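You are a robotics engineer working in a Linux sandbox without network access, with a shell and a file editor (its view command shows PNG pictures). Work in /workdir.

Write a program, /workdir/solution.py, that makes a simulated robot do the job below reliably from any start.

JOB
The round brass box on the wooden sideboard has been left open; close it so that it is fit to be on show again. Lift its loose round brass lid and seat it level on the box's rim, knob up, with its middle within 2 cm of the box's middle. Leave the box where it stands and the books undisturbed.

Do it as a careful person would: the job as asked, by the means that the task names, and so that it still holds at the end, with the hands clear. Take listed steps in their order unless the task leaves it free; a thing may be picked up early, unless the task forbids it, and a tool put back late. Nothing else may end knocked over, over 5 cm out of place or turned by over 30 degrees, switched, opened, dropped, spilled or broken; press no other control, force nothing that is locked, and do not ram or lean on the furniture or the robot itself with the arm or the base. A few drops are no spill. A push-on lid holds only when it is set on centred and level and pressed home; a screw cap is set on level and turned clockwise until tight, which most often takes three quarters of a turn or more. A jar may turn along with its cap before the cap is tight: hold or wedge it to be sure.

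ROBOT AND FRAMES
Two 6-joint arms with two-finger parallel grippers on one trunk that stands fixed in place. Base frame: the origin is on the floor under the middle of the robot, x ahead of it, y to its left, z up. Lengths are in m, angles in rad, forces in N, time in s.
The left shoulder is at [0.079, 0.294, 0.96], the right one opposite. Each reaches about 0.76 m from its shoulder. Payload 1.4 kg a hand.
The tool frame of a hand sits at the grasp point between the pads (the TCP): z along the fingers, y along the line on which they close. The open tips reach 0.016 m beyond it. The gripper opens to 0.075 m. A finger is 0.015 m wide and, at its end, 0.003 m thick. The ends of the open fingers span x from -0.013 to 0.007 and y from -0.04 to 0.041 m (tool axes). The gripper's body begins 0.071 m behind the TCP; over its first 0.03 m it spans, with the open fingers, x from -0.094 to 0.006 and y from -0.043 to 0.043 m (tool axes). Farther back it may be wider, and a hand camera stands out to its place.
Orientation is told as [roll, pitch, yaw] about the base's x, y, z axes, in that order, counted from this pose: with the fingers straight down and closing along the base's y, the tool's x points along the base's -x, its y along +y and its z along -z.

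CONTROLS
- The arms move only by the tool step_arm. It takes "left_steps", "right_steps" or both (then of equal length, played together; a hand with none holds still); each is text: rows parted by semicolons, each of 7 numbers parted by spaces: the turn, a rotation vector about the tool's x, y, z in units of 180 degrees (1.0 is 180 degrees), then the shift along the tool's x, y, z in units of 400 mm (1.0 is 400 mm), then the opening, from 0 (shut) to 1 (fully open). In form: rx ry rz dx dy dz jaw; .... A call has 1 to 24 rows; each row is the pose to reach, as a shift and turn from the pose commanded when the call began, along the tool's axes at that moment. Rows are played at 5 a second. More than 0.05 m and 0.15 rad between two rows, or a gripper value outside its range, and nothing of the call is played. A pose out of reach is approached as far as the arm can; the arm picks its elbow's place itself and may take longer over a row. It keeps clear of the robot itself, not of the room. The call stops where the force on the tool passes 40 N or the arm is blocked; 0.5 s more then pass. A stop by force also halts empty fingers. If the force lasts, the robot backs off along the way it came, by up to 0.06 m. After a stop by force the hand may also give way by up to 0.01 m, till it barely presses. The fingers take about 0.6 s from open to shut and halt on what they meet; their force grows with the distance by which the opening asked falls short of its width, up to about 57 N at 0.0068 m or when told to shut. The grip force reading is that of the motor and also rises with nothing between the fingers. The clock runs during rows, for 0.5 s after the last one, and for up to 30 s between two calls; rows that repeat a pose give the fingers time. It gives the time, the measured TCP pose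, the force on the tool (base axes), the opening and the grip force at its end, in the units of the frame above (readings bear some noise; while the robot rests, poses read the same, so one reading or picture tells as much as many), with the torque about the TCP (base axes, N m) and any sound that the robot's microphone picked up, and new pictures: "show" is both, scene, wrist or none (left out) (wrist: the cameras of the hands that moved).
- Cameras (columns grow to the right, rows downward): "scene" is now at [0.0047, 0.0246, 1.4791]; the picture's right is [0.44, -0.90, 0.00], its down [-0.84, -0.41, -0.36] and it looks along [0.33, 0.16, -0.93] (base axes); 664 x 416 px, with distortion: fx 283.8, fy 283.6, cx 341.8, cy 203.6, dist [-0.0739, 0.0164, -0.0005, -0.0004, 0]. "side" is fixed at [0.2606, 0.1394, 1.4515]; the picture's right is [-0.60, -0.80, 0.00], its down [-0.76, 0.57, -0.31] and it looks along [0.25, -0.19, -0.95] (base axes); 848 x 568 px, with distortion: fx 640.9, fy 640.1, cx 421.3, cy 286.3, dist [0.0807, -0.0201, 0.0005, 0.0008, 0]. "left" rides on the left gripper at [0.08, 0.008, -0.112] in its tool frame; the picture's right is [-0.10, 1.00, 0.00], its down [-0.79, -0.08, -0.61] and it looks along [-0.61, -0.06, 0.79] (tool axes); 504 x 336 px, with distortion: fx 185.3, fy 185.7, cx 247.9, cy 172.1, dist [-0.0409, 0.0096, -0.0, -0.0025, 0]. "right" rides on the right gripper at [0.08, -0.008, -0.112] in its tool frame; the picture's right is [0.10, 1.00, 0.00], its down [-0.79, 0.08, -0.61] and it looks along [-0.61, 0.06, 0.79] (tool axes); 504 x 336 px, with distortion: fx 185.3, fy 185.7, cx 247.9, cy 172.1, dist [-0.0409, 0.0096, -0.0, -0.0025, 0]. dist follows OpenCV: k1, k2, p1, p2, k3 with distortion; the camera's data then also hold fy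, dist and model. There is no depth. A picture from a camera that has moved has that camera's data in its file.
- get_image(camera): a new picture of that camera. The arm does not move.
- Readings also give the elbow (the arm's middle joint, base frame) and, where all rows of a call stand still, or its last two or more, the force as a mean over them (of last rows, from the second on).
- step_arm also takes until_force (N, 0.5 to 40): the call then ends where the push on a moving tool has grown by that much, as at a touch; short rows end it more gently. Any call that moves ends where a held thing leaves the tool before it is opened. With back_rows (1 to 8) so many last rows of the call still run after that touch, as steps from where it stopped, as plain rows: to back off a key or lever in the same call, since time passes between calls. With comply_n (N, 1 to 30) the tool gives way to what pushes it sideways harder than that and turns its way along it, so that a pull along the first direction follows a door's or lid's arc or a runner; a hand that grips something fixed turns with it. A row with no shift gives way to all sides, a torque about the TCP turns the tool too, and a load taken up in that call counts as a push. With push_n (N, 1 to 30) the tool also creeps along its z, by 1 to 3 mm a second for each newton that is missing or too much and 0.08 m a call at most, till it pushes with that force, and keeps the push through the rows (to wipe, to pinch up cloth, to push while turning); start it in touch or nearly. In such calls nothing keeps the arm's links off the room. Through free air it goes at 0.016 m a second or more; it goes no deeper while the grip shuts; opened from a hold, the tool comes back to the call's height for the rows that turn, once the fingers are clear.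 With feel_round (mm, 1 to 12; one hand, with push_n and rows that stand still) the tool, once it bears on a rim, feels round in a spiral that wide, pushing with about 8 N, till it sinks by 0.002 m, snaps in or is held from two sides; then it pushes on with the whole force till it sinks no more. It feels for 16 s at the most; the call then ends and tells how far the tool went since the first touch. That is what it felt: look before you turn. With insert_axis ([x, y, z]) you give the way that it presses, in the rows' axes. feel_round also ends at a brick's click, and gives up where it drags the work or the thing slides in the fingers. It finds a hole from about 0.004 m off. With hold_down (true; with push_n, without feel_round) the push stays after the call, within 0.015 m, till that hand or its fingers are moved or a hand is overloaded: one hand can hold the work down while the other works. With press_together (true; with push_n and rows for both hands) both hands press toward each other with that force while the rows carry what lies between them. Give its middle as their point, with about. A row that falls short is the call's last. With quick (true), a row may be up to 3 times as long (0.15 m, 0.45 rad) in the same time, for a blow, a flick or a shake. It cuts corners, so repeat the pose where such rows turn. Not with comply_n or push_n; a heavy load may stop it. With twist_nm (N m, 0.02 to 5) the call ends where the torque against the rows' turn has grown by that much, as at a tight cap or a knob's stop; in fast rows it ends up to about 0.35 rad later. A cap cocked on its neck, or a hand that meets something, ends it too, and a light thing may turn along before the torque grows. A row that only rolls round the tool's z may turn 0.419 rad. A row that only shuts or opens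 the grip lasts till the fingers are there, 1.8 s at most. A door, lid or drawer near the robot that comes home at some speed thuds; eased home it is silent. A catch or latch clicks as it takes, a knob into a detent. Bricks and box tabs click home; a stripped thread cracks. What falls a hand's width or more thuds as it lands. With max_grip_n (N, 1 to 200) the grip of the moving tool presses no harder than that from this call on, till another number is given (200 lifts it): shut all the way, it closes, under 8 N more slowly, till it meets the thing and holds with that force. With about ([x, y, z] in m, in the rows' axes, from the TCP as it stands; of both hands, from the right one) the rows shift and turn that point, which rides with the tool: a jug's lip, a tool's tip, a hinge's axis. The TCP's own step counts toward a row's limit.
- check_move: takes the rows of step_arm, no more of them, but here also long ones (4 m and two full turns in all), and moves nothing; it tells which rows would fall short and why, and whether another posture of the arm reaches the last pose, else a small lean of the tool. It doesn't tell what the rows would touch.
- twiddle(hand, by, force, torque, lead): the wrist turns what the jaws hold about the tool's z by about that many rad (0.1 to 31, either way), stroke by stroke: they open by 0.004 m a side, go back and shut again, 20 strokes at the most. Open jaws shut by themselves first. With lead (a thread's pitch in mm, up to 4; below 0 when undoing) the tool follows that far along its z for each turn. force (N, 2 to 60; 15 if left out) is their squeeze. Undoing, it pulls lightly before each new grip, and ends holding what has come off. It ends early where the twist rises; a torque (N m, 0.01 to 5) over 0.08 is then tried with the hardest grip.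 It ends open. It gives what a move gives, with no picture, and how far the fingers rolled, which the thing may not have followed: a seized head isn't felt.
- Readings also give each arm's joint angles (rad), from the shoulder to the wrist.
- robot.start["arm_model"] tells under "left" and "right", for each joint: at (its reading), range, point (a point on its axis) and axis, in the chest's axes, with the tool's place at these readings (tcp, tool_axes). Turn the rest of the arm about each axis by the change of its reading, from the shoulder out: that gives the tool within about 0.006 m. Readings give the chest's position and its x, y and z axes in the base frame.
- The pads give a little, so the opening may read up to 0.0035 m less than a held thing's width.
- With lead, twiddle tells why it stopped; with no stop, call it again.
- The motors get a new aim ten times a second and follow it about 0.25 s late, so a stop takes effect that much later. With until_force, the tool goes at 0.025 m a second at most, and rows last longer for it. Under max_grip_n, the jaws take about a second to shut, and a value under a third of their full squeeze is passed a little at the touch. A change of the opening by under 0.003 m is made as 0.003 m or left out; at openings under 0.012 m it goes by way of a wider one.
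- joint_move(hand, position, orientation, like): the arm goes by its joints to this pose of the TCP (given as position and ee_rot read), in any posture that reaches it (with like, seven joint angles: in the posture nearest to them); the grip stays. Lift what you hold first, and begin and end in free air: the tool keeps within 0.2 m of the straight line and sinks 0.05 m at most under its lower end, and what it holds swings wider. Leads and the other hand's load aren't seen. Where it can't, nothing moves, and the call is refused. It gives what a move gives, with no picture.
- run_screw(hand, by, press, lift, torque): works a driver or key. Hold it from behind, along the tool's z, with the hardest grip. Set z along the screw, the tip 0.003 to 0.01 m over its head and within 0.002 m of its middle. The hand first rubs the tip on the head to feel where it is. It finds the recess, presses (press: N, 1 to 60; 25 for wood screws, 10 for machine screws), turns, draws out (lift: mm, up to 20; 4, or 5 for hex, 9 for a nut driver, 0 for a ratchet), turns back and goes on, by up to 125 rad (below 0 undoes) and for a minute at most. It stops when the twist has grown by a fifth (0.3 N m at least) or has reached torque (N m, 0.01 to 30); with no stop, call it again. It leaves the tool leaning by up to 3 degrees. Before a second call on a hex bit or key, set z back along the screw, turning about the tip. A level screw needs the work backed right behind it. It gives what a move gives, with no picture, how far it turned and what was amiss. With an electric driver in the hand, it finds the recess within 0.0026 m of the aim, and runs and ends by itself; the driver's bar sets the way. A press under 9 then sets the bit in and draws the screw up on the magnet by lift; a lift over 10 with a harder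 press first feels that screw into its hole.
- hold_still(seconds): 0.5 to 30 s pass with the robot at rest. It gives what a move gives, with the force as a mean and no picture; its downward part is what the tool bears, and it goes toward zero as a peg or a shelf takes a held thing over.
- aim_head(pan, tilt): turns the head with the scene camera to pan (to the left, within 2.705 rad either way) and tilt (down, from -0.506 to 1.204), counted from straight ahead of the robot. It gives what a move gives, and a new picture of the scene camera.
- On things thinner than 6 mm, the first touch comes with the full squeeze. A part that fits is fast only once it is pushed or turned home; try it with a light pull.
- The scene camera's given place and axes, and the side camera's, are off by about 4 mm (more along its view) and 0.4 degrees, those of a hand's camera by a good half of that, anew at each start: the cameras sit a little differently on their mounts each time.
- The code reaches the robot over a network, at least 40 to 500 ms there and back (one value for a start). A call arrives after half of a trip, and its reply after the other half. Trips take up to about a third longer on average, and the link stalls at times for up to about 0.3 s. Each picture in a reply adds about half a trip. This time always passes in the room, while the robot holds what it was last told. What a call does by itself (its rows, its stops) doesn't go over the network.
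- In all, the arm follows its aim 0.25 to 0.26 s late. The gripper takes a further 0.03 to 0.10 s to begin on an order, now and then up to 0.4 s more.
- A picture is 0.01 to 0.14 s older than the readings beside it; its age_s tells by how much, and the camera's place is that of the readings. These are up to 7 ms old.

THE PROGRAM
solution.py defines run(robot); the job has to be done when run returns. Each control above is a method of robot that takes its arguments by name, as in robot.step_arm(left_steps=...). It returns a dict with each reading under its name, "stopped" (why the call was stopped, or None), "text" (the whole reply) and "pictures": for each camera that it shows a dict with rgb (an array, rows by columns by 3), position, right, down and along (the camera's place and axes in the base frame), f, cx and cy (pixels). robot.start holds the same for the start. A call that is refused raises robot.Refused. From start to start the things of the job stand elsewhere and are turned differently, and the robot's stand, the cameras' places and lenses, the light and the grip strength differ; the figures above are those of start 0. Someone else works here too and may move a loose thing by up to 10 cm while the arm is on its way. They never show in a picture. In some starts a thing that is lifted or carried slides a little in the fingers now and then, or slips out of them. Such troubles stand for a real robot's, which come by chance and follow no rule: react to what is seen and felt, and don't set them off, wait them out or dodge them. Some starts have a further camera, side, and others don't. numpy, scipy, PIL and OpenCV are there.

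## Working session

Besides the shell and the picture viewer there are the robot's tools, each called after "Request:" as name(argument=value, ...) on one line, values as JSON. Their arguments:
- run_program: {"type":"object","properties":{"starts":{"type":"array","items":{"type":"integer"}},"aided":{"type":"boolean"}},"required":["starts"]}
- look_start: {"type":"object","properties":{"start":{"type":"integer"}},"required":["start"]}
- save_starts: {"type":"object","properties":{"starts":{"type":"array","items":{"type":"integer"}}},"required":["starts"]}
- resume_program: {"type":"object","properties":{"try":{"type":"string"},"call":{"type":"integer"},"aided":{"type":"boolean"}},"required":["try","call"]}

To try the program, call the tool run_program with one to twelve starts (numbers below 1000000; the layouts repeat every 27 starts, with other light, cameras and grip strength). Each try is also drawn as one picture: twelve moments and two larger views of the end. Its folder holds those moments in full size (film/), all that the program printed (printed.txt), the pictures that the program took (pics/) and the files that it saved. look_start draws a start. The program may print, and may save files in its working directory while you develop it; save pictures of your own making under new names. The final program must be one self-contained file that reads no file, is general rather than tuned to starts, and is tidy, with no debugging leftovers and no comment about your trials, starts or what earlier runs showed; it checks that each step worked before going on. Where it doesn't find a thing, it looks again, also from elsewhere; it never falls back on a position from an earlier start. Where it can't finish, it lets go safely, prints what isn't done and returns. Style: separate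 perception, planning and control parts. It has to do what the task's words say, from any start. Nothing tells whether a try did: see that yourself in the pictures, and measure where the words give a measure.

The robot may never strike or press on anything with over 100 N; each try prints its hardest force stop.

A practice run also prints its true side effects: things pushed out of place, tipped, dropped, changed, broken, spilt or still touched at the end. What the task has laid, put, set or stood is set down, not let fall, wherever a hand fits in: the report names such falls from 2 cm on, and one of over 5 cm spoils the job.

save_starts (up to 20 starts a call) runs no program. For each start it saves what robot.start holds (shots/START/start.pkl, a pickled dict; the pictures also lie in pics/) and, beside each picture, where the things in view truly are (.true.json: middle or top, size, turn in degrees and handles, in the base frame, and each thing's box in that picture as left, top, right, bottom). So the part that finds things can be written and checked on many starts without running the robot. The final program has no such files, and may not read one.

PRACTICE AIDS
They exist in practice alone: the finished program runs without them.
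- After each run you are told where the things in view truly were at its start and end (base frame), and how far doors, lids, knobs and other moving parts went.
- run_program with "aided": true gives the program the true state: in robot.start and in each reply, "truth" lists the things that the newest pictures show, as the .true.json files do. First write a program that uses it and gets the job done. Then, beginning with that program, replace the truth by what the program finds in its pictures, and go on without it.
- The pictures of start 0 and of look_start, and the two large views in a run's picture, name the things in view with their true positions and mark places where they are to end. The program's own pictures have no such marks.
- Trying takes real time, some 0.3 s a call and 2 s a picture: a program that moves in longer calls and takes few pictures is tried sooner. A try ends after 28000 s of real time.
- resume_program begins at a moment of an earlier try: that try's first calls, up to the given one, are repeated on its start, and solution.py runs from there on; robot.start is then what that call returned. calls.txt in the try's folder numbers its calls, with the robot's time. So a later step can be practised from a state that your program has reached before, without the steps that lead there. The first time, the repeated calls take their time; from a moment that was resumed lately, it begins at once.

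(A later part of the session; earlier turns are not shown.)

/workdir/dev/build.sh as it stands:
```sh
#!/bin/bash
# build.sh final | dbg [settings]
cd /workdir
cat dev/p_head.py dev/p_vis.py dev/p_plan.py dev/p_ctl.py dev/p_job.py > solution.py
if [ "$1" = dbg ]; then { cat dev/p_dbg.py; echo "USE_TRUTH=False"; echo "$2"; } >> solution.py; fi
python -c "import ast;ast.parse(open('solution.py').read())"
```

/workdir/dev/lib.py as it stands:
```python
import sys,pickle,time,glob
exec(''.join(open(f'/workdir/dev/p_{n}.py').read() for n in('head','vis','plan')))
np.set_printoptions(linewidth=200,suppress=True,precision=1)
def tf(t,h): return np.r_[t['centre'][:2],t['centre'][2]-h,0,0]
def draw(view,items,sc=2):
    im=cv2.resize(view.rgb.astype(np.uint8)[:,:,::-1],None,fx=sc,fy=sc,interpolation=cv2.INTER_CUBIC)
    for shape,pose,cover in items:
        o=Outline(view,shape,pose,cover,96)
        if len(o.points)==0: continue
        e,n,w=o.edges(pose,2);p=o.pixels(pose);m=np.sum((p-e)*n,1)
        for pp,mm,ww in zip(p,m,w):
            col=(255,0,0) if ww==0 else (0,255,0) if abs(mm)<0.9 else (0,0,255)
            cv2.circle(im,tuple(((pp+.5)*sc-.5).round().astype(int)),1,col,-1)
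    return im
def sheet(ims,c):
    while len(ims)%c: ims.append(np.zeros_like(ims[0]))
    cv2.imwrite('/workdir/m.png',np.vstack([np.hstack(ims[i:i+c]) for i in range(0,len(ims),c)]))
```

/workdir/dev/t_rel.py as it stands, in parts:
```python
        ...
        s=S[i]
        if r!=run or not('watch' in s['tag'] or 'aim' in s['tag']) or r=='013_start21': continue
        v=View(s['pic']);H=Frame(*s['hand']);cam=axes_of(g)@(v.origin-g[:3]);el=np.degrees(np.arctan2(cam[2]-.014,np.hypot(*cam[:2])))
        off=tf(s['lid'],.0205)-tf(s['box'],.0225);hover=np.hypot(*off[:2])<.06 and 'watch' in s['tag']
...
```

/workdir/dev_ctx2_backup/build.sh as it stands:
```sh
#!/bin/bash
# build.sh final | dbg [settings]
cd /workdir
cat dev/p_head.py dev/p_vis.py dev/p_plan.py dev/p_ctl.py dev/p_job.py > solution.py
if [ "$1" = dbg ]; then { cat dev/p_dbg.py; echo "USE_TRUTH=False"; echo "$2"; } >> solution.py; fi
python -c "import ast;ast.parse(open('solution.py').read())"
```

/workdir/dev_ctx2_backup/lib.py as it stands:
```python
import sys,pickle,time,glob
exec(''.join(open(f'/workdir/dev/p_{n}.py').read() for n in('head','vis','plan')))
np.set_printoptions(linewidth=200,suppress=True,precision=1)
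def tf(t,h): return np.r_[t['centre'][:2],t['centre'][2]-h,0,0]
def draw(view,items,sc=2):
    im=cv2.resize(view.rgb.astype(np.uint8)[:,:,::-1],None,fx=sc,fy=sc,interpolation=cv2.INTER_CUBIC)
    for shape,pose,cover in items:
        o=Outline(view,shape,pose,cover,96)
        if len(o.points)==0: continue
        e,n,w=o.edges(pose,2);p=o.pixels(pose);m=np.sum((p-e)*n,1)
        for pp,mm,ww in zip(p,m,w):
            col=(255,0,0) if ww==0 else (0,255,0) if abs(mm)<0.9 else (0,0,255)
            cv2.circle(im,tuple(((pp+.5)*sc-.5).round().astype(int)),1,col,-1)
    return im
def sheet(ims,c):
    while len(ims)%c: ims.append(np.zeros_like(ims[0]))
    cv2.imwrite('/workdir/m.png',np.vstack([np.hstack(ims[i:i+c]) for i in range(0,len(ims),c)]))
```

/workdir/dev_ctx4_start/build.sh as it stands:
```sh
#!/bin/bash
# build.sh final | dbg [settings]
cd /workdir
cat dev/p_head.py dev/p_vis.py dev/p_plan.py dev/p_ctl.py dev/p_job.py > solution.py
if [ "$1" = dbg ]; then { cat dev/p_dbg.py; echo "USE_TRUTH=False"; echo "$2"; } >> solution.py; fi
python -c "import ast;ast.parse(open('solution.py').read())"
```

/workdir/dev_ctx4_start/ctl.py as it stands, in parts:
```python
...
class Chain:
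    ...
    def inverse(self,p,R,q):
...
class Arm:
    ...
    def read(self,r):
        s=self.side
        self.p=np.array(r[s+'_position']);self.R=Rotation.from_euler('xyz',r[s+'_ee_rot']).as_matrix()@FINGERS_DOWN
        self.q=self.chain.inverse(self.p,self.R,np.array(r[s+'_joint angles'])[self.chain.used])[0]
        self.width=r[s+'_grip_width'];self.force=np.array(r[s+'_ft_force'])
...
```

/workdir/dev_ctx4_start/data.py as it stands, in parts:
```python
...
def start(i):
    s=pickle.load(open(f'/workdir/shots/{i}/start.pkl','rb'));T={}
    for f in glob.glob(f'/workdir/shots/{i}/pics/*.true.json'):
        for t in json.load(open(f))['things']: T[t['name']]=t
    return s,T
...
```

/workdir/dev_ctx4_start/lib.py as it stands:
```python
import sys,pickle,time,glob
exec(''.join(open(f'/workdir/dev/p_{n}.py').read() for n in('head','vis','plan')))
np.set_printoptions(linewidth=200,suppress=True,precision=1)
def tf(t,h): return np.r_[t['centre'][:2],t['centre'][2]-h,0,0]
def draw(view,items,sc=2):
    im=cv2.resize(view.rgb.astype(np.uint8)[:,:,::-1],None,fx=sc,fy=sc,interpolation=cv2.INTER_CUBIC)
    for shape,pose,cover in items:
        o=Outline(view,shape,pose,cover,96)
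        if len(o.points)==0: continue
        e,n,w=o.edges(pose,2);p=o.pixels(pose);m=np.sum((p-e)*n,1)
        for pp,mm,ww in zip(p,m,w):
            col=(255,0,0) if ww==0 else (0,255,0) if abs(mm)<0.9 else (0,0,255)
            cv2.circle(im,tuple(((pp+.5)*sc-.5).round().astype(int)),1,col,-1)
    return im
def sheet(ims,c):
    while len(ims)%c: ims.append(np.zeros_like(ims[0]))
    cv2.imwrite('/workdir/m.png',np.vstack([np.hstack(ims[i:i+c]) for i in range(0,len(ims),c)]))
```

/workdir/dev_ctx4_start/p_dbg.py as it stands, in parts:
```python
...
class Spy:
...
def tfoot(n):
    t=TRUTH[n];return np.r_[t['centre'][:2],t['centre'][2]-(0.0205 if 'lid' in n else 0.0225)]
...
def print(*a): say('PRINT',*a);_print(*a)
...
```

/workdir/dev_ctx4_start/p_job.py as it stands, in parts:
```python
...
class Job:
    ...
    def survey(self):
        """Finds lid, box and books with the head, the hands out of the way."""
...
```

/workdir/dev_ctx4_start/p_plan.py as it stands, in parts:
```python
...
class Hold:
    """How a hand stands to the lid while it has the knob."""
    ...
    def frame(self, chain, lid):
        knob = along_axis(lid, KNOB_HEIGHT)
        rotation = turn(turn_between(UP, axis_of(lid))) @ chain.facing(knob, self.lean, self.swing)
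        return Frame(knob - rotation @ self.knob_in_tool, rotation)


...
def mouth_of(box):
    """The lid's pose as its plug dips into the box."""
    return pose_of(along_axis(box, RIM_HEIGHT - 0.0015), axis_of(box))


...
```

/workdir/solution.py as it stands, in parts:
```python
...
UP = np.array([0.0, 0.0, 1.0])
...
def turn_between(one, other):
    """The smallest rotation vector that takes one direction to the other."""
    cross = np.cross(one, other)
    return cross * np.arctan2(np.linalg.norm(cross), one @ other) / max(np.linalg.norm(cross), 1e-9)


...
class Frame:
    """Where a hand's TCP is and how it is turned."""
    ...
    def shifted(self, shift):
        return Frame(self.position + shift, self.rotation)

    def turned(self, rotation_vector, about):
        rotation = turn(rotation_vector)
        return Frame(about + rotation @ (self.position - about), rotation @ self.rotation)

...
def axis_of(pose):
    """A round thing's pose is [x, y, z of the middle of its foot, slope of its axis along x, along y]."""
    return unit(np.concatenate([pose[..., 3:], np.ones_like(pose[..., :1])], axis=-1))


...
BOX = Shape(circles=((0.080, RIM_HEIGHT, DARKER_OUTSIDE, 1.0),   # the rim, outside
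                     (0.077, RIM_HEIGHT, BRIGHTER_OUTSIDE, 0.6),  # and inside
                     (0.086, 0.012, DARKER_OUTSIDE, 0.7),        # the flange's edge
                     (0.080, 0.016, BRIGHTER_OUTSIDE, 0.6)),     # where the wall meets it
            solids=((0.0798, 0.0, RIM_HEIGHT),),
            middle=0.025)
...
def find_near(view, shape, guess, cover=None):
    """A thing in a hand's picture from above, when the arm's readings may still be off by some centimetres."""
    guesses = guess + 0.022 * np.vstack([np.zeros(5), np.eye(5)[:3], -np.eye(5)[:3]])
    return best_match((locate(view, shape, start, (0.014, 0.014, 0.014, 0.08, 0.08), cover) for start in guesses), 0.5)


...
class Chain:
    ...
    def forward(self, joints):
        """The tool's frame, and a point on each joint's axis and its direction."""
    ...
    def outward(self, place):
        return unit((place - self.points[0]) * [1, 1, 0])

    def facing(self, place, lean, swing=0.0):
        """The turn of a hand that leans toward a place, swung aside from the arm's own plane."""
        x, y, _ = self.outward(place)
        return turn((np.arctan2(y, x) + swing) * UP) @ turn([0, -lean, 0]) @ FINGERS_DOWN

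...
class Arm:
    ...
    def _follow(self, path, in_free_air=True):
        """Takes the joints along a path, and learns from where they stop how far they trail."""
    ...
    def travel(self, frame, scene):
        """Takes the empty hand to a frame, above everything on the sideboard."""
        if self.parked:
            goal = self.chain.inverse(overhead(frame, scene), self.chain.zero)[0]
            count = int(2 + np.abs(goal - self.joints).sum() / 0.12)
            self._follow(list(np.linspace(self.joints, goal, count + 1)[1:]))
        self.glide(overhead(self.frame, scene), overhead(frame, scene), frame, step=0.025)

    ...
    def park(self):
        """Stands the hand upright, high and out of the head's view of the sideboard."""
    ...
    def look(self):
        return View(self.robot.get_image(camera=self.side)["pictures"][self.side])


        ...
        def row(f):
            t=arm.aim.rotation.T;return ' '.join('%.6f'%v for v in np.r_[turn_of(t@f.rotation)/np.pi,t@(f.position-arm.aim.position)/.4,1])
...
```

```bash
cd /workdir; python - <<'EOF'
s=open('dev/t_rel.py').read()
s=s.replace("        s=S[i]\n        if r!=run or not(","        if r!=run: continue\n        s=S[i]\n        if not(")
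open('dev/t_rel.py','w').write(s)
EOF
time python dev/t_rel.py v | tail -n +8
```

```text
013_start0 4 el 31 m0.78 bm0.56 err [ 0.9  0.1 -1.8] slant 1.9 true 1 scatter [0. 0.]
013_start0 5 el 31 m0.77 bm0.70 err [ 0.2  0.2 -1.8] slant 1.7 true 1 scatter [0. 0.]
013_start0 6 el 31 m0.78 bm0.69 err [ 0.7 -0.1 -1.8] slant 1.4 true 1 scatter [0. 0.]
014_start11 24 el 5 m0.57 bm0.68 err [-0.4  0.1 -0. ] slant 4.3 true 4 scatter [0.2 0. ]
014_start11 25 el 5 m0.58 bm0.57 err [ 0.3  0.2 -0.7] slant 3.3 true 4 scatter [0.1 0. ]
014_start11 32 el 5 m0.55 bm0.61 err [-0.5 -0.3 -0.3] slant 5.0 true 5 scatter [0. 0.]
014_start11 33 el 5 m0.52 bm0.51 err [-0.3  0.5 -0.2] slant 5.6 true 5 scatter [0.1 0. ]
014_start25 26 el 6 m0.62 bm0.12 err [32.7  6.4 43.2] slant 7.5 true 4 scatter [0. 0.]
014_start5 11 el 7 m0.60 bm0.67 err [ 0.7 -0.  -0.3] slant 2.3 true 2 scatter [0. 0.]
014_start5 12 el 7 m0.55 bm0.25 err [  0.4  -3.4 -10.8] slant 2.0 true 8 scatter [0. 0.]
014_start5 25 el 7 m0.56 bm0.74 err [-0.6  0.4  0.6] slant 2.8 true 2 scatter [0. 0.]
014_start5 26 el 7 m0.60 bm0.71 err [-0.9  0.2 -0.3] slant 1.8 true 1 scatter [0.1 0. ]
014_start6 21 el 5 m0.62 bm0.25 err [-28.   -5.1 -67.8] slant 0.9 true 8 scatter [0.6 0.2]
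014_start9 13 el 26 m0.66 bm0.83 err [ 0.5 -0.3 -1.6] slant 2.6 true 2 scatter [0. 0.]
014_start9 14 el 26 m0.67 bm0.65 err [ 0.4 -0.2 -2. ] slant 1.7 true 1 scatter [0. 0.]
rel mean [ 0.46  0.03 -2.47] sd [ 9.17  1.91 17.15] max [32.67  6.4  67.82] box m mean 0.61 min 0.12 | scatter mean [0.22 0.07] max [4.12 1.76] lid m mean 0.62 min 0.40
real	0m22.444s
user	0m22.382s
sys	0m1.751s
```

View /workdir/m.png

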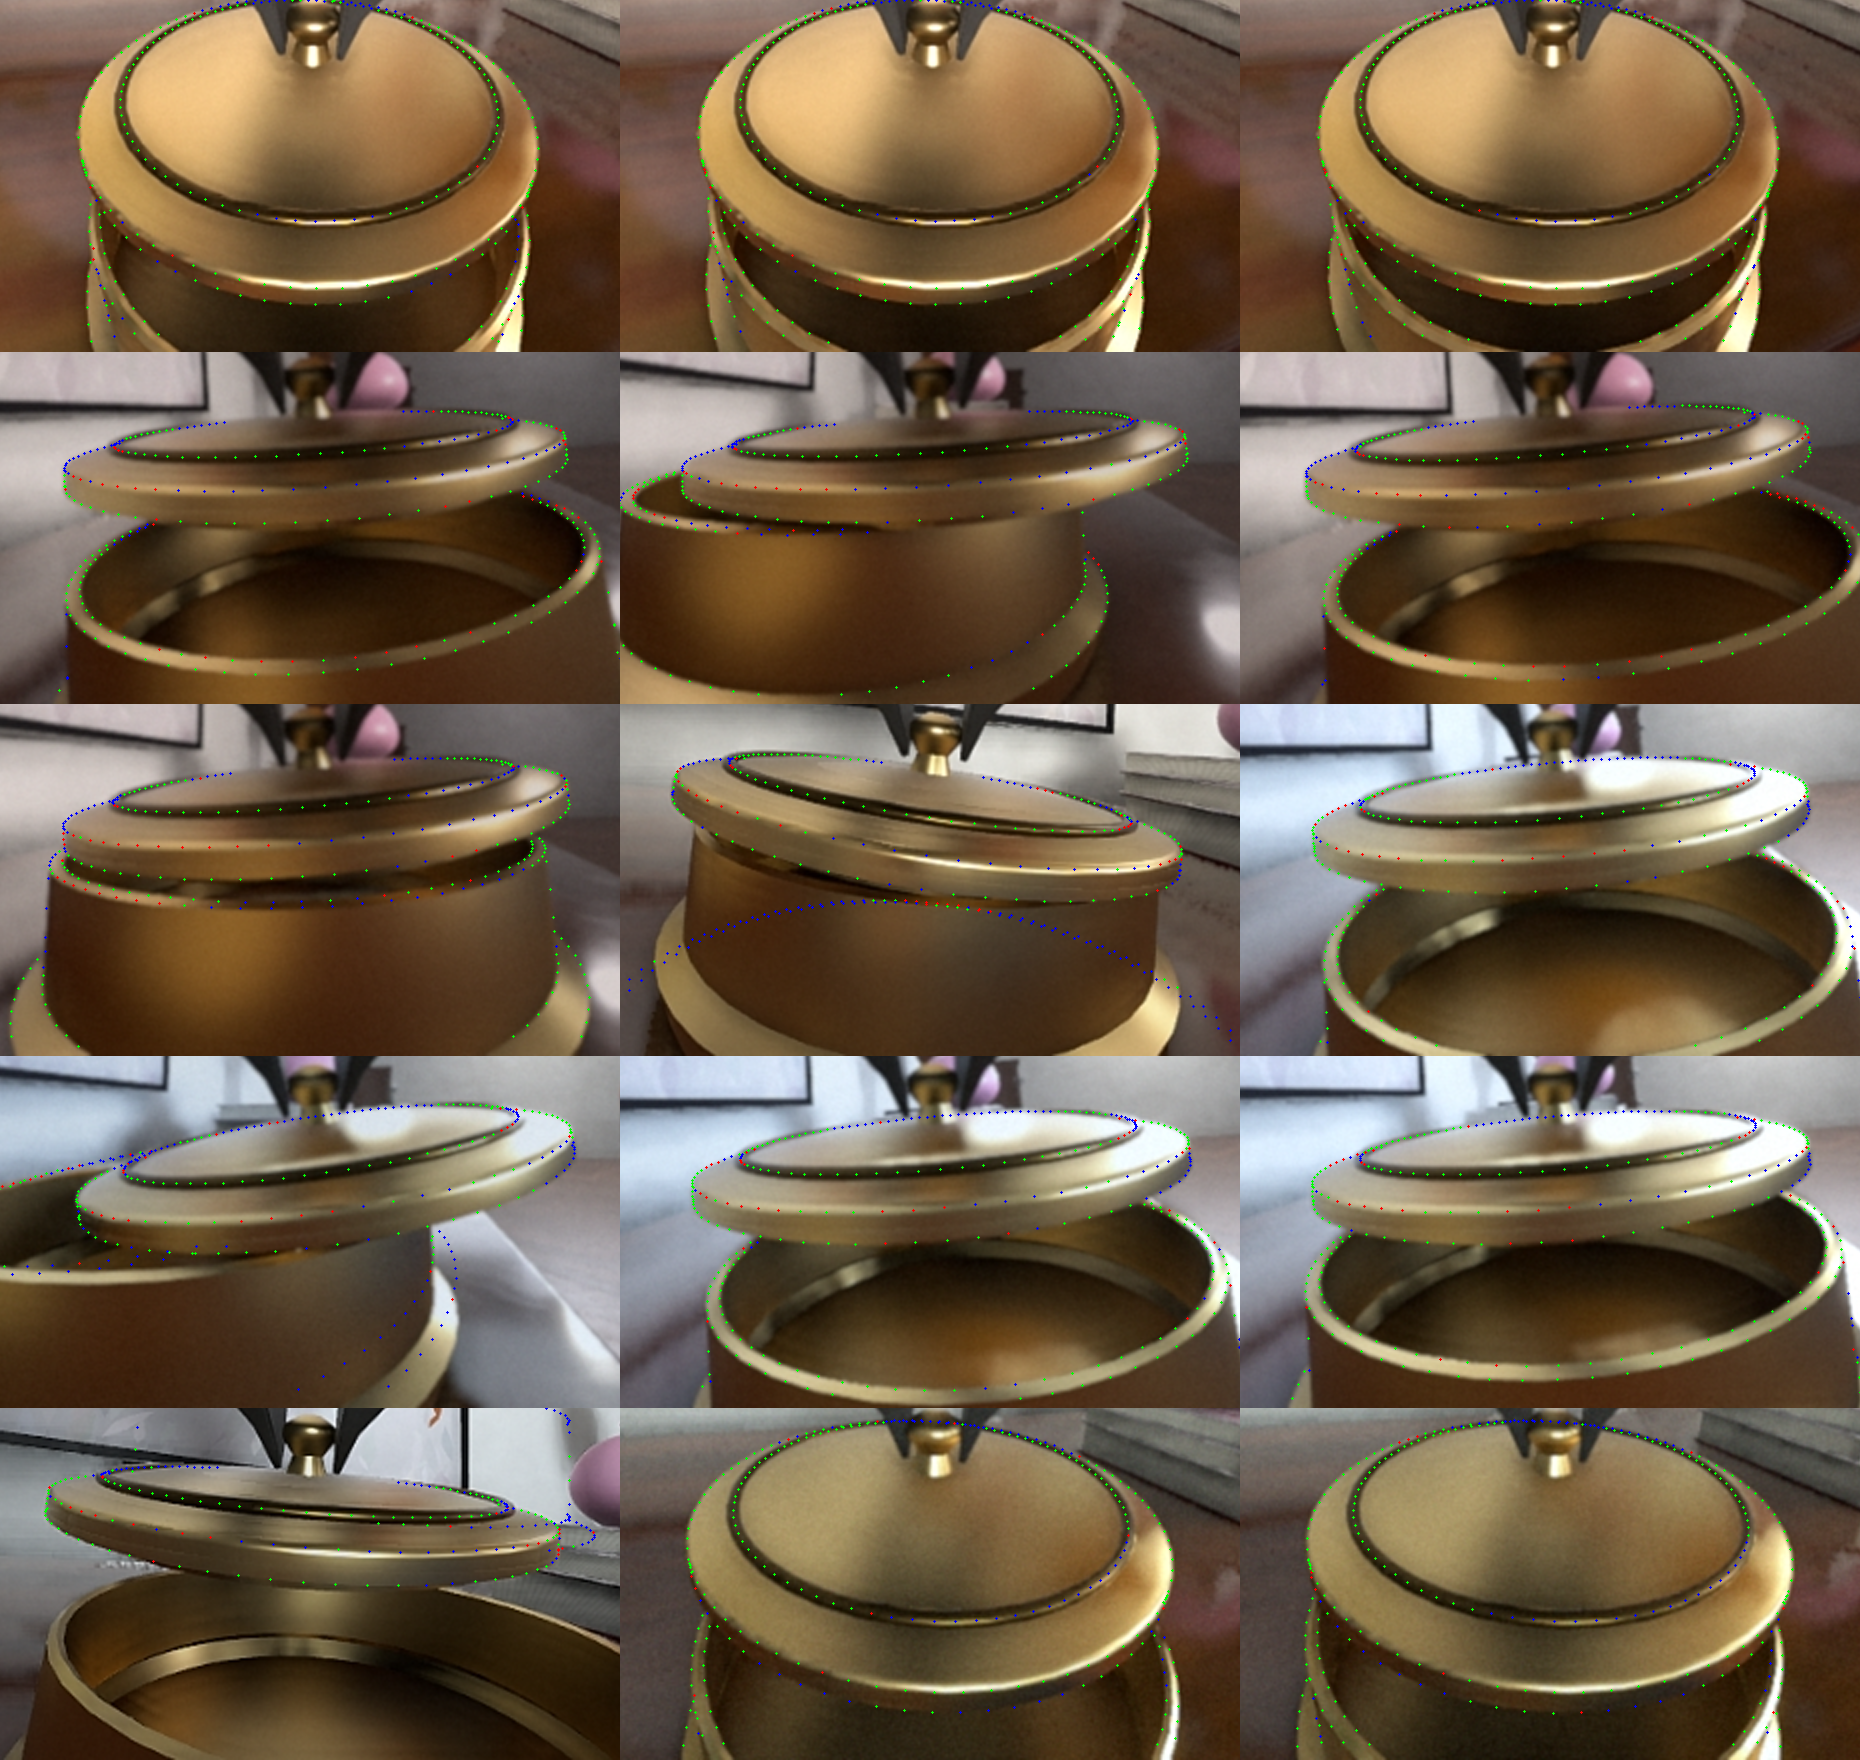

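```bash
cd /workdir; python dev/lg.py 014_start6 19 21 m | head -30; python dev/lg.py 014_start5 11 12 m | head; python dev/lg.py 014_start11 23 25 m | head -12; cat runs/014_start6/calls.txt | sed -n 1,3p
```

```text
#19 aim_at_knob/take L54.5 T[509 134 559.5] t0 | lid m0.55 s[3 2.5] dg[-1.1 0.2 2.2]
    r t142 n2 [0 1 -2.2] dq [0 -85 87 -3 1 1] eq [2 8 -8 -1 1 3] el 1.12 w 0.0204
#20 watch_lid/carry/seat L54.4 T[508 133 577.5] t0 | lid m0.56 s[-3.3 -3.6] dg[21 -7.3 34 ]
    r t150 n35 [-17.5 -1.2 -27.2] dq [-399 329 -783 375 42 7] eq [-2 15 36 14 0 2] el 0.37 w 0.0204
#21 watch_lid/carry/seat L55.3 T[9 22 32] t8 | lid m0.44 s[3.2 2 ] dg[-15.7 14.2 -38.8] | round brass box NOT FOUND m0.30
PRINT Setback: the box is not under the lid.
    r t157 n24 [3.2 2 6.3] dq [400 -292 668 -386 -41 -12] eq [3 -13 2 4 1 1] el 1.04 w 0.0204
    r t159 n6 [4.8 0.1 5.9] dq [0 25 0 0 0 0] eq [0 -6 -10 5 0 2] el 1.03 w 0.0204
    r t160 n2 [1.6 0.2 2.8] dq [0 8 0 0 0 0] eq [0 -5 0 2 -2 -2] el 1.03 w 0.0204
    r t162 n2 [3.2 -0 5.2] dq [0 8 0 0 0 0] eq [0 -8 1 -3 0 0] el 1.03 w 0.0204
    r t167 n9 [-0.4 -1.9 -0.8] dq [-1 -382 407 -25 1 -1] eq [-3 2 7 -15 1 -2] el 1.45 w 0.0524
    r t168 n1 [1.9 -2 0.9] dq [-1 -54 25 29 -3 -1] eq [-4 3 -4 -8 -1 1] el 1.47 w 0.0524
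SURVEY lid [512.3 134.2 557.1] [0.6 0.1] box [714.5 -75.6 560.1] true lid [510 133 559.5] 0
PLAN right take 56/0 leave 56/0 lid [512.3 134.2 557.1] box [714.5 -75.6 560.1]
    r t180 n26 [2.6 1.7 3.4] dq [503 886 -802 -757 -12 -5] eq [2 1 -17 15 -4 0] el 1.26 w 0.0524
    r t181 n3 [2.1 -0.7 2.8] dq [-2 -1 17 -15 4 0] eq [0 -1 -8 5 3 -2] el 1.27 w 0.0524
#11 watch_lid/carry/seat L57.8 T[9 -1 30] t2 | lid m0.48 s[-1.9 -2.9] dg[28.6 34.7 14.5] | box m0.43 s[0.7 0.1] dg[2.4 -5.4 1.4] REL [37.8 33.8 44.5] slant [-2.6 -3 ]
    l t85 n11 [3.1 2.5 5.8] dq [66 43 24 -79 12 89] eq [-2 -6 -5 2 5 -4] el 0.57 w 0.0201
#12 watch_lid/seat L58.9 T[-19 -37 10] t8 | brass lid NOT FOUND m0.39
PRINT Setback: the lid has slipped.
    l t93 n28 [-3 0.1 -1.8] dq [-300 -335 1027 -604 355 166] eq [0 -2 6 9 1 4] el 1.60 w 0.0201
    l t95 n6 [6 0.5 6.6] dq [0 29 0 0 0 0] eq [0 -6 -2 -18 6 -2] el 1.60 w 0.0201
    l t96 n2 [4.1 -0.2 5.2] dq [0 10 0 0 0 0] eq [0 -9 -1 -3 1 0] el 1.60 w 0.0201
    l t102 n9 [0.8 -0.3 1.4] dq [22 -357 302 62 19 15] eq [1 -2 1 -6 2 -1] el 1.90 w 0.0528
    l t103 n2 [0.5 0.2 0.6] dq [-1 -92 35 59 1 0] eq [-1 -2 -1 2 -3 -1] el 1.94 w 0.0528
SURVEY lid [598.5 201.2 561.3] [-0.8 -0.3] box [664.2 -42.6 561.1] true lid [588 193 559.5] 0
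#23 watch_lid/carry/seat L58.1 T[568 151 581.5] t1 | lid m0.53 s[-0.4 2.8] dg[0.3 1.8 -0.5]
    l t162 n26 [-1.7 -0.3 -2.7] dq [55 495 -1398 722 -544 -400] eq [1 -17 45 -25 3 7] el 0.38 w 0.0199
#24 watch_lid/carry/seat L62.5 T[7 -3 26] t4 | lid m0.58 s[-3.7 -0.2] dg[27.9 14.6 10.4] | box m0.48 s[0.5 3.1] dg[-0.8 -4.5 -0.8] REL [36.3 14.3 35.5] slant [-4.2 -3.3]
    l t165 n8 [0.5 0.9 -0.3] dq [27 -113 300 -172 -28 80] eq [-1 5 -8 1 0 -1] el 0.67 w 0.0199
#25 watch_lid/seat L61.9 T[-20 -18 9] t4 | brass lid NOT FOUND m0.41
PRINT Setback: the lid has slipped.
    l t171 n23 [-0.9 0 -1.1] dq [-84 -316 1000 -552 572 313] eq [-1 0 2 2 -5 -1] el 1.67 w 0.0199
    l t173 n6 [4.4 0.4 3 ] dq [0 30 0 0 0 0] eq [-2 1 -6 -14 0 2] el 1.66 w 0.0199
    l t174 n2 [3.4 -0.3 4.2] dq [0 10 0 0 0 0] eq [0 -6 0 -7 2 5] el 1.66 w 0.0199
    l t180 n9 [-1.1 -0.9 -1 ] dq [31 -357 292 76 29 23] eq [2 1 3 -1 -1 2] el 1.96 w 0.0529
    l t181 n2 [1.5 0.6 -0.2] dq [0 -130 47 82 0 0] eq [-2 4 -5 -2 0 0] el 2.00 w 0.0529
SURVEY lid [587.9 154.6 562.4] [-1.4 -0.6] box [705.9 -33 560.3] true lid [573 151 559.5] 0
1 1.2 s joint_move
2 2.5 s joint_move
3 3.8 s aim_head
```

```bash
cd /workdir; cat dev/t_plan.py dev/data.py | head -60; cat > dev/t_reach.py <<'EOF'
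from lib import *
import json
for k in range(27):
    st=pickle.load(open(f'shots/{k}/start.pkl','rb'))
    T={}
    for f in glob.glob(f'shots/{k}/pics/*.true.json'):
        d=json.load(open(f))
        for t in (d if isinstance(d,list) else d.get('things',[])): T[t['name']]=t
    lid,box=tf(T['brass lid'],.0205),tf(T['round brass box'],.0225);row=[]
    for side,name,p in(('left','lid',lid),('left','box',mouth_of(box)),('right','box',mouth_of(box))):
        c=Chain(st,side);c.lowest[2]=0.02;e=[]
        for lean in(44,50,58,64):
            j,m=c.inverse(Hold(np.radians(lean)).frame(c,p),c.zero);e.append('%.2f'%j[2] if m<3e-4 else '%4.0f'%(-m*1e3))
        row.append(f'{side[0]}-{name} '+' '.join(e))
    print('%2d'%k,' | '.join(row))
EOF
python dev/t_reach.py
```

```text
import sys,pickle,time;sys.path.insert(0,'dev')
exec(open('dev/p_head.py').read()+open('dev/p_vis.py').read()+open('dev/p_plan.py').read())
from data import *
np.set_printoptions(linewidth=200,suppress=True,precision=3)
def true_books(T):
    t=T['Quiet Rooms book'];q=cv2.boxPoints((t['centre'][:2],t['size'][:2],t['yaw']))
    g=np.stack(np.meshgrid(np.arange(0.23,1,0.008),np.arange(-.2,.8,0.008)),-1).reshape(-1,2)
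    return g[[cv2.pointPolygonTest(q,tuple(p),False)>=0 or 0.79<(p[0]+p[1])/2**.5<0.85 for p in g]]
def show(m): return '%-5s take %2.0f/%3.0f leave %2.0f/%3.0f %s'%(m.side,*np.degrees([m.take.lean,m.take.swing,m.leave.lean,m.leave.swing]),'' if m.spot is None else m.spot[:2])
if __name__=='__main__':
  for i in range(27):
    s,T=start(i);chains={h:Chain(s,h) for h in('left','right')}
    sc=Scene(foot(T['brass lid']),foot(T['round brass box']),true_books(T));t=time.time();out=[]
    try:
        for k in range(3):
            m=plan_move(chains,dict(left=sc,right=sc))
            if m is None: out.append('NONE');break
            out.append(show(m))
            if m.spot is None: break
            out.append('v=%.2f'%(m.spot[:2].sum()/2**.5));sc=replace(sc,lid=m.spot)
    except Setback as e: out.append(str(e))
    print(i,' | '.join(out),'%.1fs'%(time.time()-t))
import pickle,json,glob,numpy as np
def start(i):
    s=pickle.load(open(f'/workdir/shots/{i}/start.pkl','rb'));T={}
    for f in glob.glob(f'/workdir/shots/{i}/pics/*.true.json'):
        for t in json.load(open(f))['things']: T[t['name']]=t
    return s,T
def foot(t): return np.r_[t['centre'][:2],t['centre'][2]-t['size'][2]/2,0,0]
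 0 l-lid 1.97 2.03 2.07 2.06 | l-box  -24   -9 0.72 0.85 | r-box 1.23 1.37 1.48 1.53
 1 l-lid 2.33 2.37  -22  -48 | l-box 1.07 1.23 1.36 1.41 | r-box  -66  -46  -26  -19
 2 l-lid 2.06 2.12 2.15   -7 | l-box  -56  -35  -15   -9 | r-box  -25  -10 0.70 0.83
 3 l-lid 1.86 1.93 1.98 1.98 | l-box 0.58 0.88 1.08 1.15 | r-box 0.53 0.85 1.06 1.13
 4 l-lid 1.98 2.04 2.08 2.07 | l-box 0.85 1.05 1.21 1.27 | r-box 1.12 1.27 1.40 1.45
 5 l-lid 1.52 1.61 1.69 1.70 | l-box  -25  -16 0.71 0.83 | r-box 0.80 1.02 1.18 1.25
 6 l-lid 1.05 1.19 1.31 1.34 | l-box  -97  -73  -50  -43 | r-box  -26   -9 0.69 0.82
 7 l-lid 1.66 1.75 1.81 1.82 | l-box  -59  -38  -21  -10 | r-box  -14 0.60 0.89 0.98
 8 l-lid 1.85 1.92 1.97 1.96 | l-box   -2 0.76 0.99 1.07 | r-box  -62  -39  -23  -11
 9 l-lid 1.56 1.65 1.72 1.73 | l-box  -54  -43  -21  -15 | r-box 1.03 1.20 1.33 1.39
10 l-lid 1.93 2.00 2.04 2.03 | l-box  -29   -7 0.69 0.82 | r-box  -52  -32  -13  -24
11 l-lid 1.54 1.63 1.70 1.71 | l-box  -50  -31   -9 0.32 | r-box  -18 0.34 0.79 0.90
12 l-lid 2.06 2.12 2.14   -7 | l-box 0.50 0.84 1.05 1.12 | r-box 1.28 1.41 1.53 1.57
13 l-lid 2.07 2.12 2.15   -8 | l-box  -86  -65  -47  -34 | r-box  -12 0.56 0.87 0.96
14 l-lid 1.39 1.50 1.58 1.60 | l-box  -53  -33  -18   -5 | r-box  -13 0.55 0.86 0.96
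15 l-lid 2.03 2.09 2.12   -3 | l-box 1.03 1.20 1.34 1.39 | r-box 1.47 1.58 1.68 1.71
16 l-lid 1.65 1.74 1.80 1.81 | l-box  -71  -50  -28  -22 | r-box 0.81 1.02 1.19 1.25
17 l-lid 1.64 1.72 1.79 1.80 | l-box 0.96 1.14 1.29 1.35 | r-box 1.18 1.32 1.45 1.49
18 l-lid 1.74 1.82 1.87 1.88 | l-box  -36  -18 0.43 0.65 | r-box 0.89 1.09 1.24 1.30
19 l-lid  -29  -14 0.54 0.67 | l-box  -65  -46  -29  -19 | r-box 0.99 1.16 1.31 1.36
20 l-lid 2.31 2.35  -19  -45 | l-box 1.44 1.56 1.66 1.69 | r-box 0.61 0.90 1.09 1.16
21 l-lid 2.48  -13  -48  -74 | l-box 1.29 1.42 1.54 1.58 | r-box 1.25 1.38 1.50 1.54
22 l-lid 1.99 2.05 2.09 2.08 | l-box 1.34 1.46 1.57 1.61 | r-box 0.99 1.17 1.31 1.37
23 l-lid 1.29 1.40 1.50 1.52 | l-box  -92  -70  -53  -41 | r-box  -25   -3 0.73 0.85
24 l-lid 2.28 2.32  -14  -39 | l-box 1.79 1.88 1.95 1.97 | r-box 0.88 1.08 1.23 1.29
25 l-lid 1.66 1.74 1.80 1.81 | l-box  -65  -45  -28  -17 | r-box  -41  -24   -4 0.57
26 l-lid 1.75 1.83 1.88 1.89 | l-box 0.67 0.93 1.11 1.18 | r-box 0.92 1.11 1.26 1.32
```

```bash
cd /workdir; ls runs/01[5-9]*/ | head -40; python dev/lg.py 014_start25 23 27 m | cut -c1-170; sed -n 1,60p runs/018_start25/printed.txt | cut -c1-200
```

```text
runs/015_start25/:
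calls.txt
film
film.png
pics
printed.txt
solution.py

runs/016_start25/:
calls.txt
film
film.png
pics
printed.txt
solution.py

runs/017_start25/:
calls.txt
film
film.png
pics
printed.txt
solution.py

runs/018_start25/:
calls.txt
film
film.png
pics
printed.txt
solution.py

runs/019_start25/:
calls.txt
film
film.png
pics
printed.txt
solution.py

#23 aim_at_knob/take L63.2 T[550 146 559.5] t0 | lid m0.82 s[-5 -2.2] dg[-3.8 -1.2 1.3]
    r t164 n4 [-0.8 0.2 -1.4] dq [1 155 -259 103 3 3] eq [0 2 -1 4 -1 -1] el 0.93 w 0.0522
#24 aim_at_knob/take L62.9 T[550 146 559.5] t0 | lid m0.55 s[-4.7 -1.9] dg[-3.5 -1.1 -1.4]
    r t166 n1 [1.2 0 1.5] dq [2 0 0 7 0 0] eq [0 0 -3 -2 0 2] el 0.92 w 0.0522
    r t169 n2 [-0 -0.6 -1.7] dq [0 -85 88 -4 0 0] eq [0 6 -10 8 3 -3] el 1.00 w 0.0202
#25 watch_lid/carry/seat L62.3 T[550 145 577.5] t0 | lid m0.58 s[-4.8 -1.8] dg[1.5 -1.5 0.9]
    r t177 n28 [11.4 -2 26.4] dq [-353 210 -643 389 12 -2] eq [-3 -42 30 -51 1 0] el 0.39 w 0.0201
#26 watch_lid/carry/seat L68.4 T[-4 -2 6] t4 | lid m0.68 s[-16 -6.7] dg[-46.4 24.7 20.1] | round brass box NOT FOUND m0.12
PRINT Setback: the box is not under the lid.
    r t178 n29 [-0.1 -247.4 44.7] dq [355 -112 533 -345 -15 3] eq [-351 119 -463 330 15 -5] el 0.46 w 0.0201
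PRINT Setback: right arm: stopped in row 2 (right hand): the force on the tool passed its limit at 40 N (the readings are from after the stop); the co
    r t185 n25 [21.1 -4.7 34.5] dq [351 -119 463 -330 -15 5] eq [-4 -23 -32 -33 4 -26] el 0.89 w 0.0201
    r t187 n6 [13.4 -2.6 25.1] dq [0 22 0 0 0 0] eq [-2 -22 -19 -11 2 -22] el 0.87 w 0.0201
    r t188 n2 [9.7 -2.1 18 ] dq [0 7 0 0 0 0] eq [-2 -10 -21 -10 0 -18] el 0.85 w 0.0201
    r t193 n9 [7.1 -0 31.9] dq [1 -374 422 -48 -1 -1] eq [1 -41 16 -50 1 -22] el 1.28 w 0.053
    r t194 n1 [3.6 0.5 13.8] dq [0 0 -1 2 -1 0] eq [3 -11 2 -33 4 -19] el 1.28 w 0.053
PRINT Not done: the lid is not seated on the box.

up q [ 459. 1484.  682. -267.] e [-4.5  8.9 27.8] z 0.736 tilt 9 F [-1.4, 0.0, -3.9]
  sync None [ 0. 16. -0.  6.] q [ 464. 1471.  740. -309.] e [-6.3 10.5 27.5] z 0.727 tilt 9 F [12.2, 6.0, -6.9]
both slow 0.40 q [ 447. 1536.  574. -232.] e [-3.4 10.4 25.4] z 0.743 tilt 10 F [-9.8, -5.5, 0.9]
both slow 0.65 q [ 435. 1590.  469. -182.] e [ 2.6 11.9 24.7] z 0.742 tilt 10 F [-5.6, -2.0, 0.7]
STOP right arm: stopped in row 11 (right hand
both slow 0.85 q [ 429. 1639.  494. -133.] e [-1.4 10.1  7.7] z 0.697 tilt 6 F [11.4, 5.9, -7.3]
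  sync None [  0.   2.   2. -11.] q [ 429. 1641.  496. -143.] e [ 4.7 13.4 23.8] z 0.686 tilt 5 F [3.1, 2.4, -2.5]
STOP right arm: stopped in row 7 (right hand)
both slow 1.00 q [ 428. 1663.  463.  -82.] e [ 4.7 13.5 14.1] z 0.678 tilt 4 F [-3.0, -1.0, -0.7]
  sync None [ 1. 11.  8. -6.] q [ 429. 1674.  471.  -87.] e [ 7.1 15.6 23. ] z 0.662 tilt 4 F [9.2, 4.6, -8.1]
back q [ 464. 1464.  740. -314.] e [-7.1 12.7 27.7] z 0.734 tilt 10 F [8.8, 3.9, -5.5]
elbow only 0.40 q [ 442. 1433.  586. -237.] e [-6.   7.7 28. ] z 0.811 tilt 15 F [7.9, 4.4, -2.7]
elbow only 0.65 q [ 435. 1421.  496. -171.] e [-3.2  8.2 26.9] z 0.85 tilt 18 F [-12.8, -5.0, 0.3]
elbow only 0.85 q [ 426. 1396.  459. -154.] e [-1.   8.6 35.7] z 0.869 tilt 19 F [-27.5, -12.2, -0.1]
STOP right arm: stopped in row 2 (right hand)
elbow only 1.00 q [ 428. 1428.  473.  -87.] e [-2.9  9.1 12.1] z 0.846 tilt 15 F [10.4, 5.1, -3.2]
  sync None [  0.   8.   5. -10.] q [ 428. 1436.  478.  -96.] e [-0.7 11.1 28.8] z 0.827 tilt 13 F [9.1, 2.9, -3.4]
shoulder only q [ 429. 1546.  482.  -99.] e [ 2.5 13.  25. ] z 0.749 tilt 8 F [2.9, 1.5, -0.7]
shoulder only q [ 428. 1658.  482.  -96.] e [ 7.8 14.3 21.4] z 0.671 tilt 4 F [-10.5, -4.7, 2.6]
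back q [ 464. 1464.  731. -307.] e [-6.9 12.3 27.7] z 0.736 tilt 10 F [9.5, 4.1, -5.6]
  sync None [  2. -44.  50. -39.] q [ 422. 1616.  380. -143.] e [16.  17.5 61.1] z 0.718 tilt 8 F [-9.1, -3.2, 2.6]
  sync None [ -3.  37. -24.  34.] q [ 461. 1492.  716. -281.] e [ 1.3 16.2 48.2] z 0.699 tilt 6 F [15.6, 6.6, -8.7]
```

```bash
cd /workdir; cat > dev/e8.py <<'EOF'

def run(robot):
    robot=Spy(robot);job=Job(robot);scene=job.survey();box=np.r_[tfoot('round brass box'),0,0]
    for side,hand in job.hands.items():
        arm=hand.arm;c=arm.chain;c.lowest[2]=0.02;hand.scene=scene;o=c.outward(box[:3])
        def frame_for(e):
            lo,hi=0.3,0.8
            for _ in range(14):
                r=(lo+hi)/2;p=c.points[0]*[1,1,0]+r*o+0.70*UP;f=Frame(p,c.facing(p,np.radians(40)));j,m=c.inverse(f,c.zero)
                if m<2e-4 and j[2]>e: lo=r
                else: hi=r
            return j
        out=[]
        try:
            arm.travel(c.forward(frame_for(0.9))[0],scene);g=box
            for e in (0.8,0.7,0.6,0.55,0.5,0.45,0.4,0.35,0.3,0.25,0.2,0.15):
                arm._follow(list(np.linspace(arm.joints,frame_for(e),5)[1:]),False);F=np.linalg.norm(robot.last[side+'_ft_force'])
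                s='%.2f>%.2f F%.0f'%(e,arm.joints[2],F)
                if e in(0.8,0.6,0.5,0.4,0.3,0.2) or arm.joints[2]-e>0.04:
                    b=find_near(arm.look(),BOX,g)
                    if b is not None:
                        g=b;t=arm.frame.turned(turn_between(axis_of(b),UP),b[:3]).shifted(box[:3]-b[:3]);j,m=c.inverse(t,arm.joints)
                        s+=' true %.2f%s'%(j[2],'' if m<3e-4 else '!%.0f'%(m*1e3))
                out.append(s)
                if arm.joints[2]-e>0.04: break
        except Setback as t: out.append('STOP '+str(t)[:50])
        print(side[0],' | '.join(out))
        arm.park()
EOF
dev/build.sh dbg; cat dev/e8.py >> solution.py
```

```text
(no output)
```

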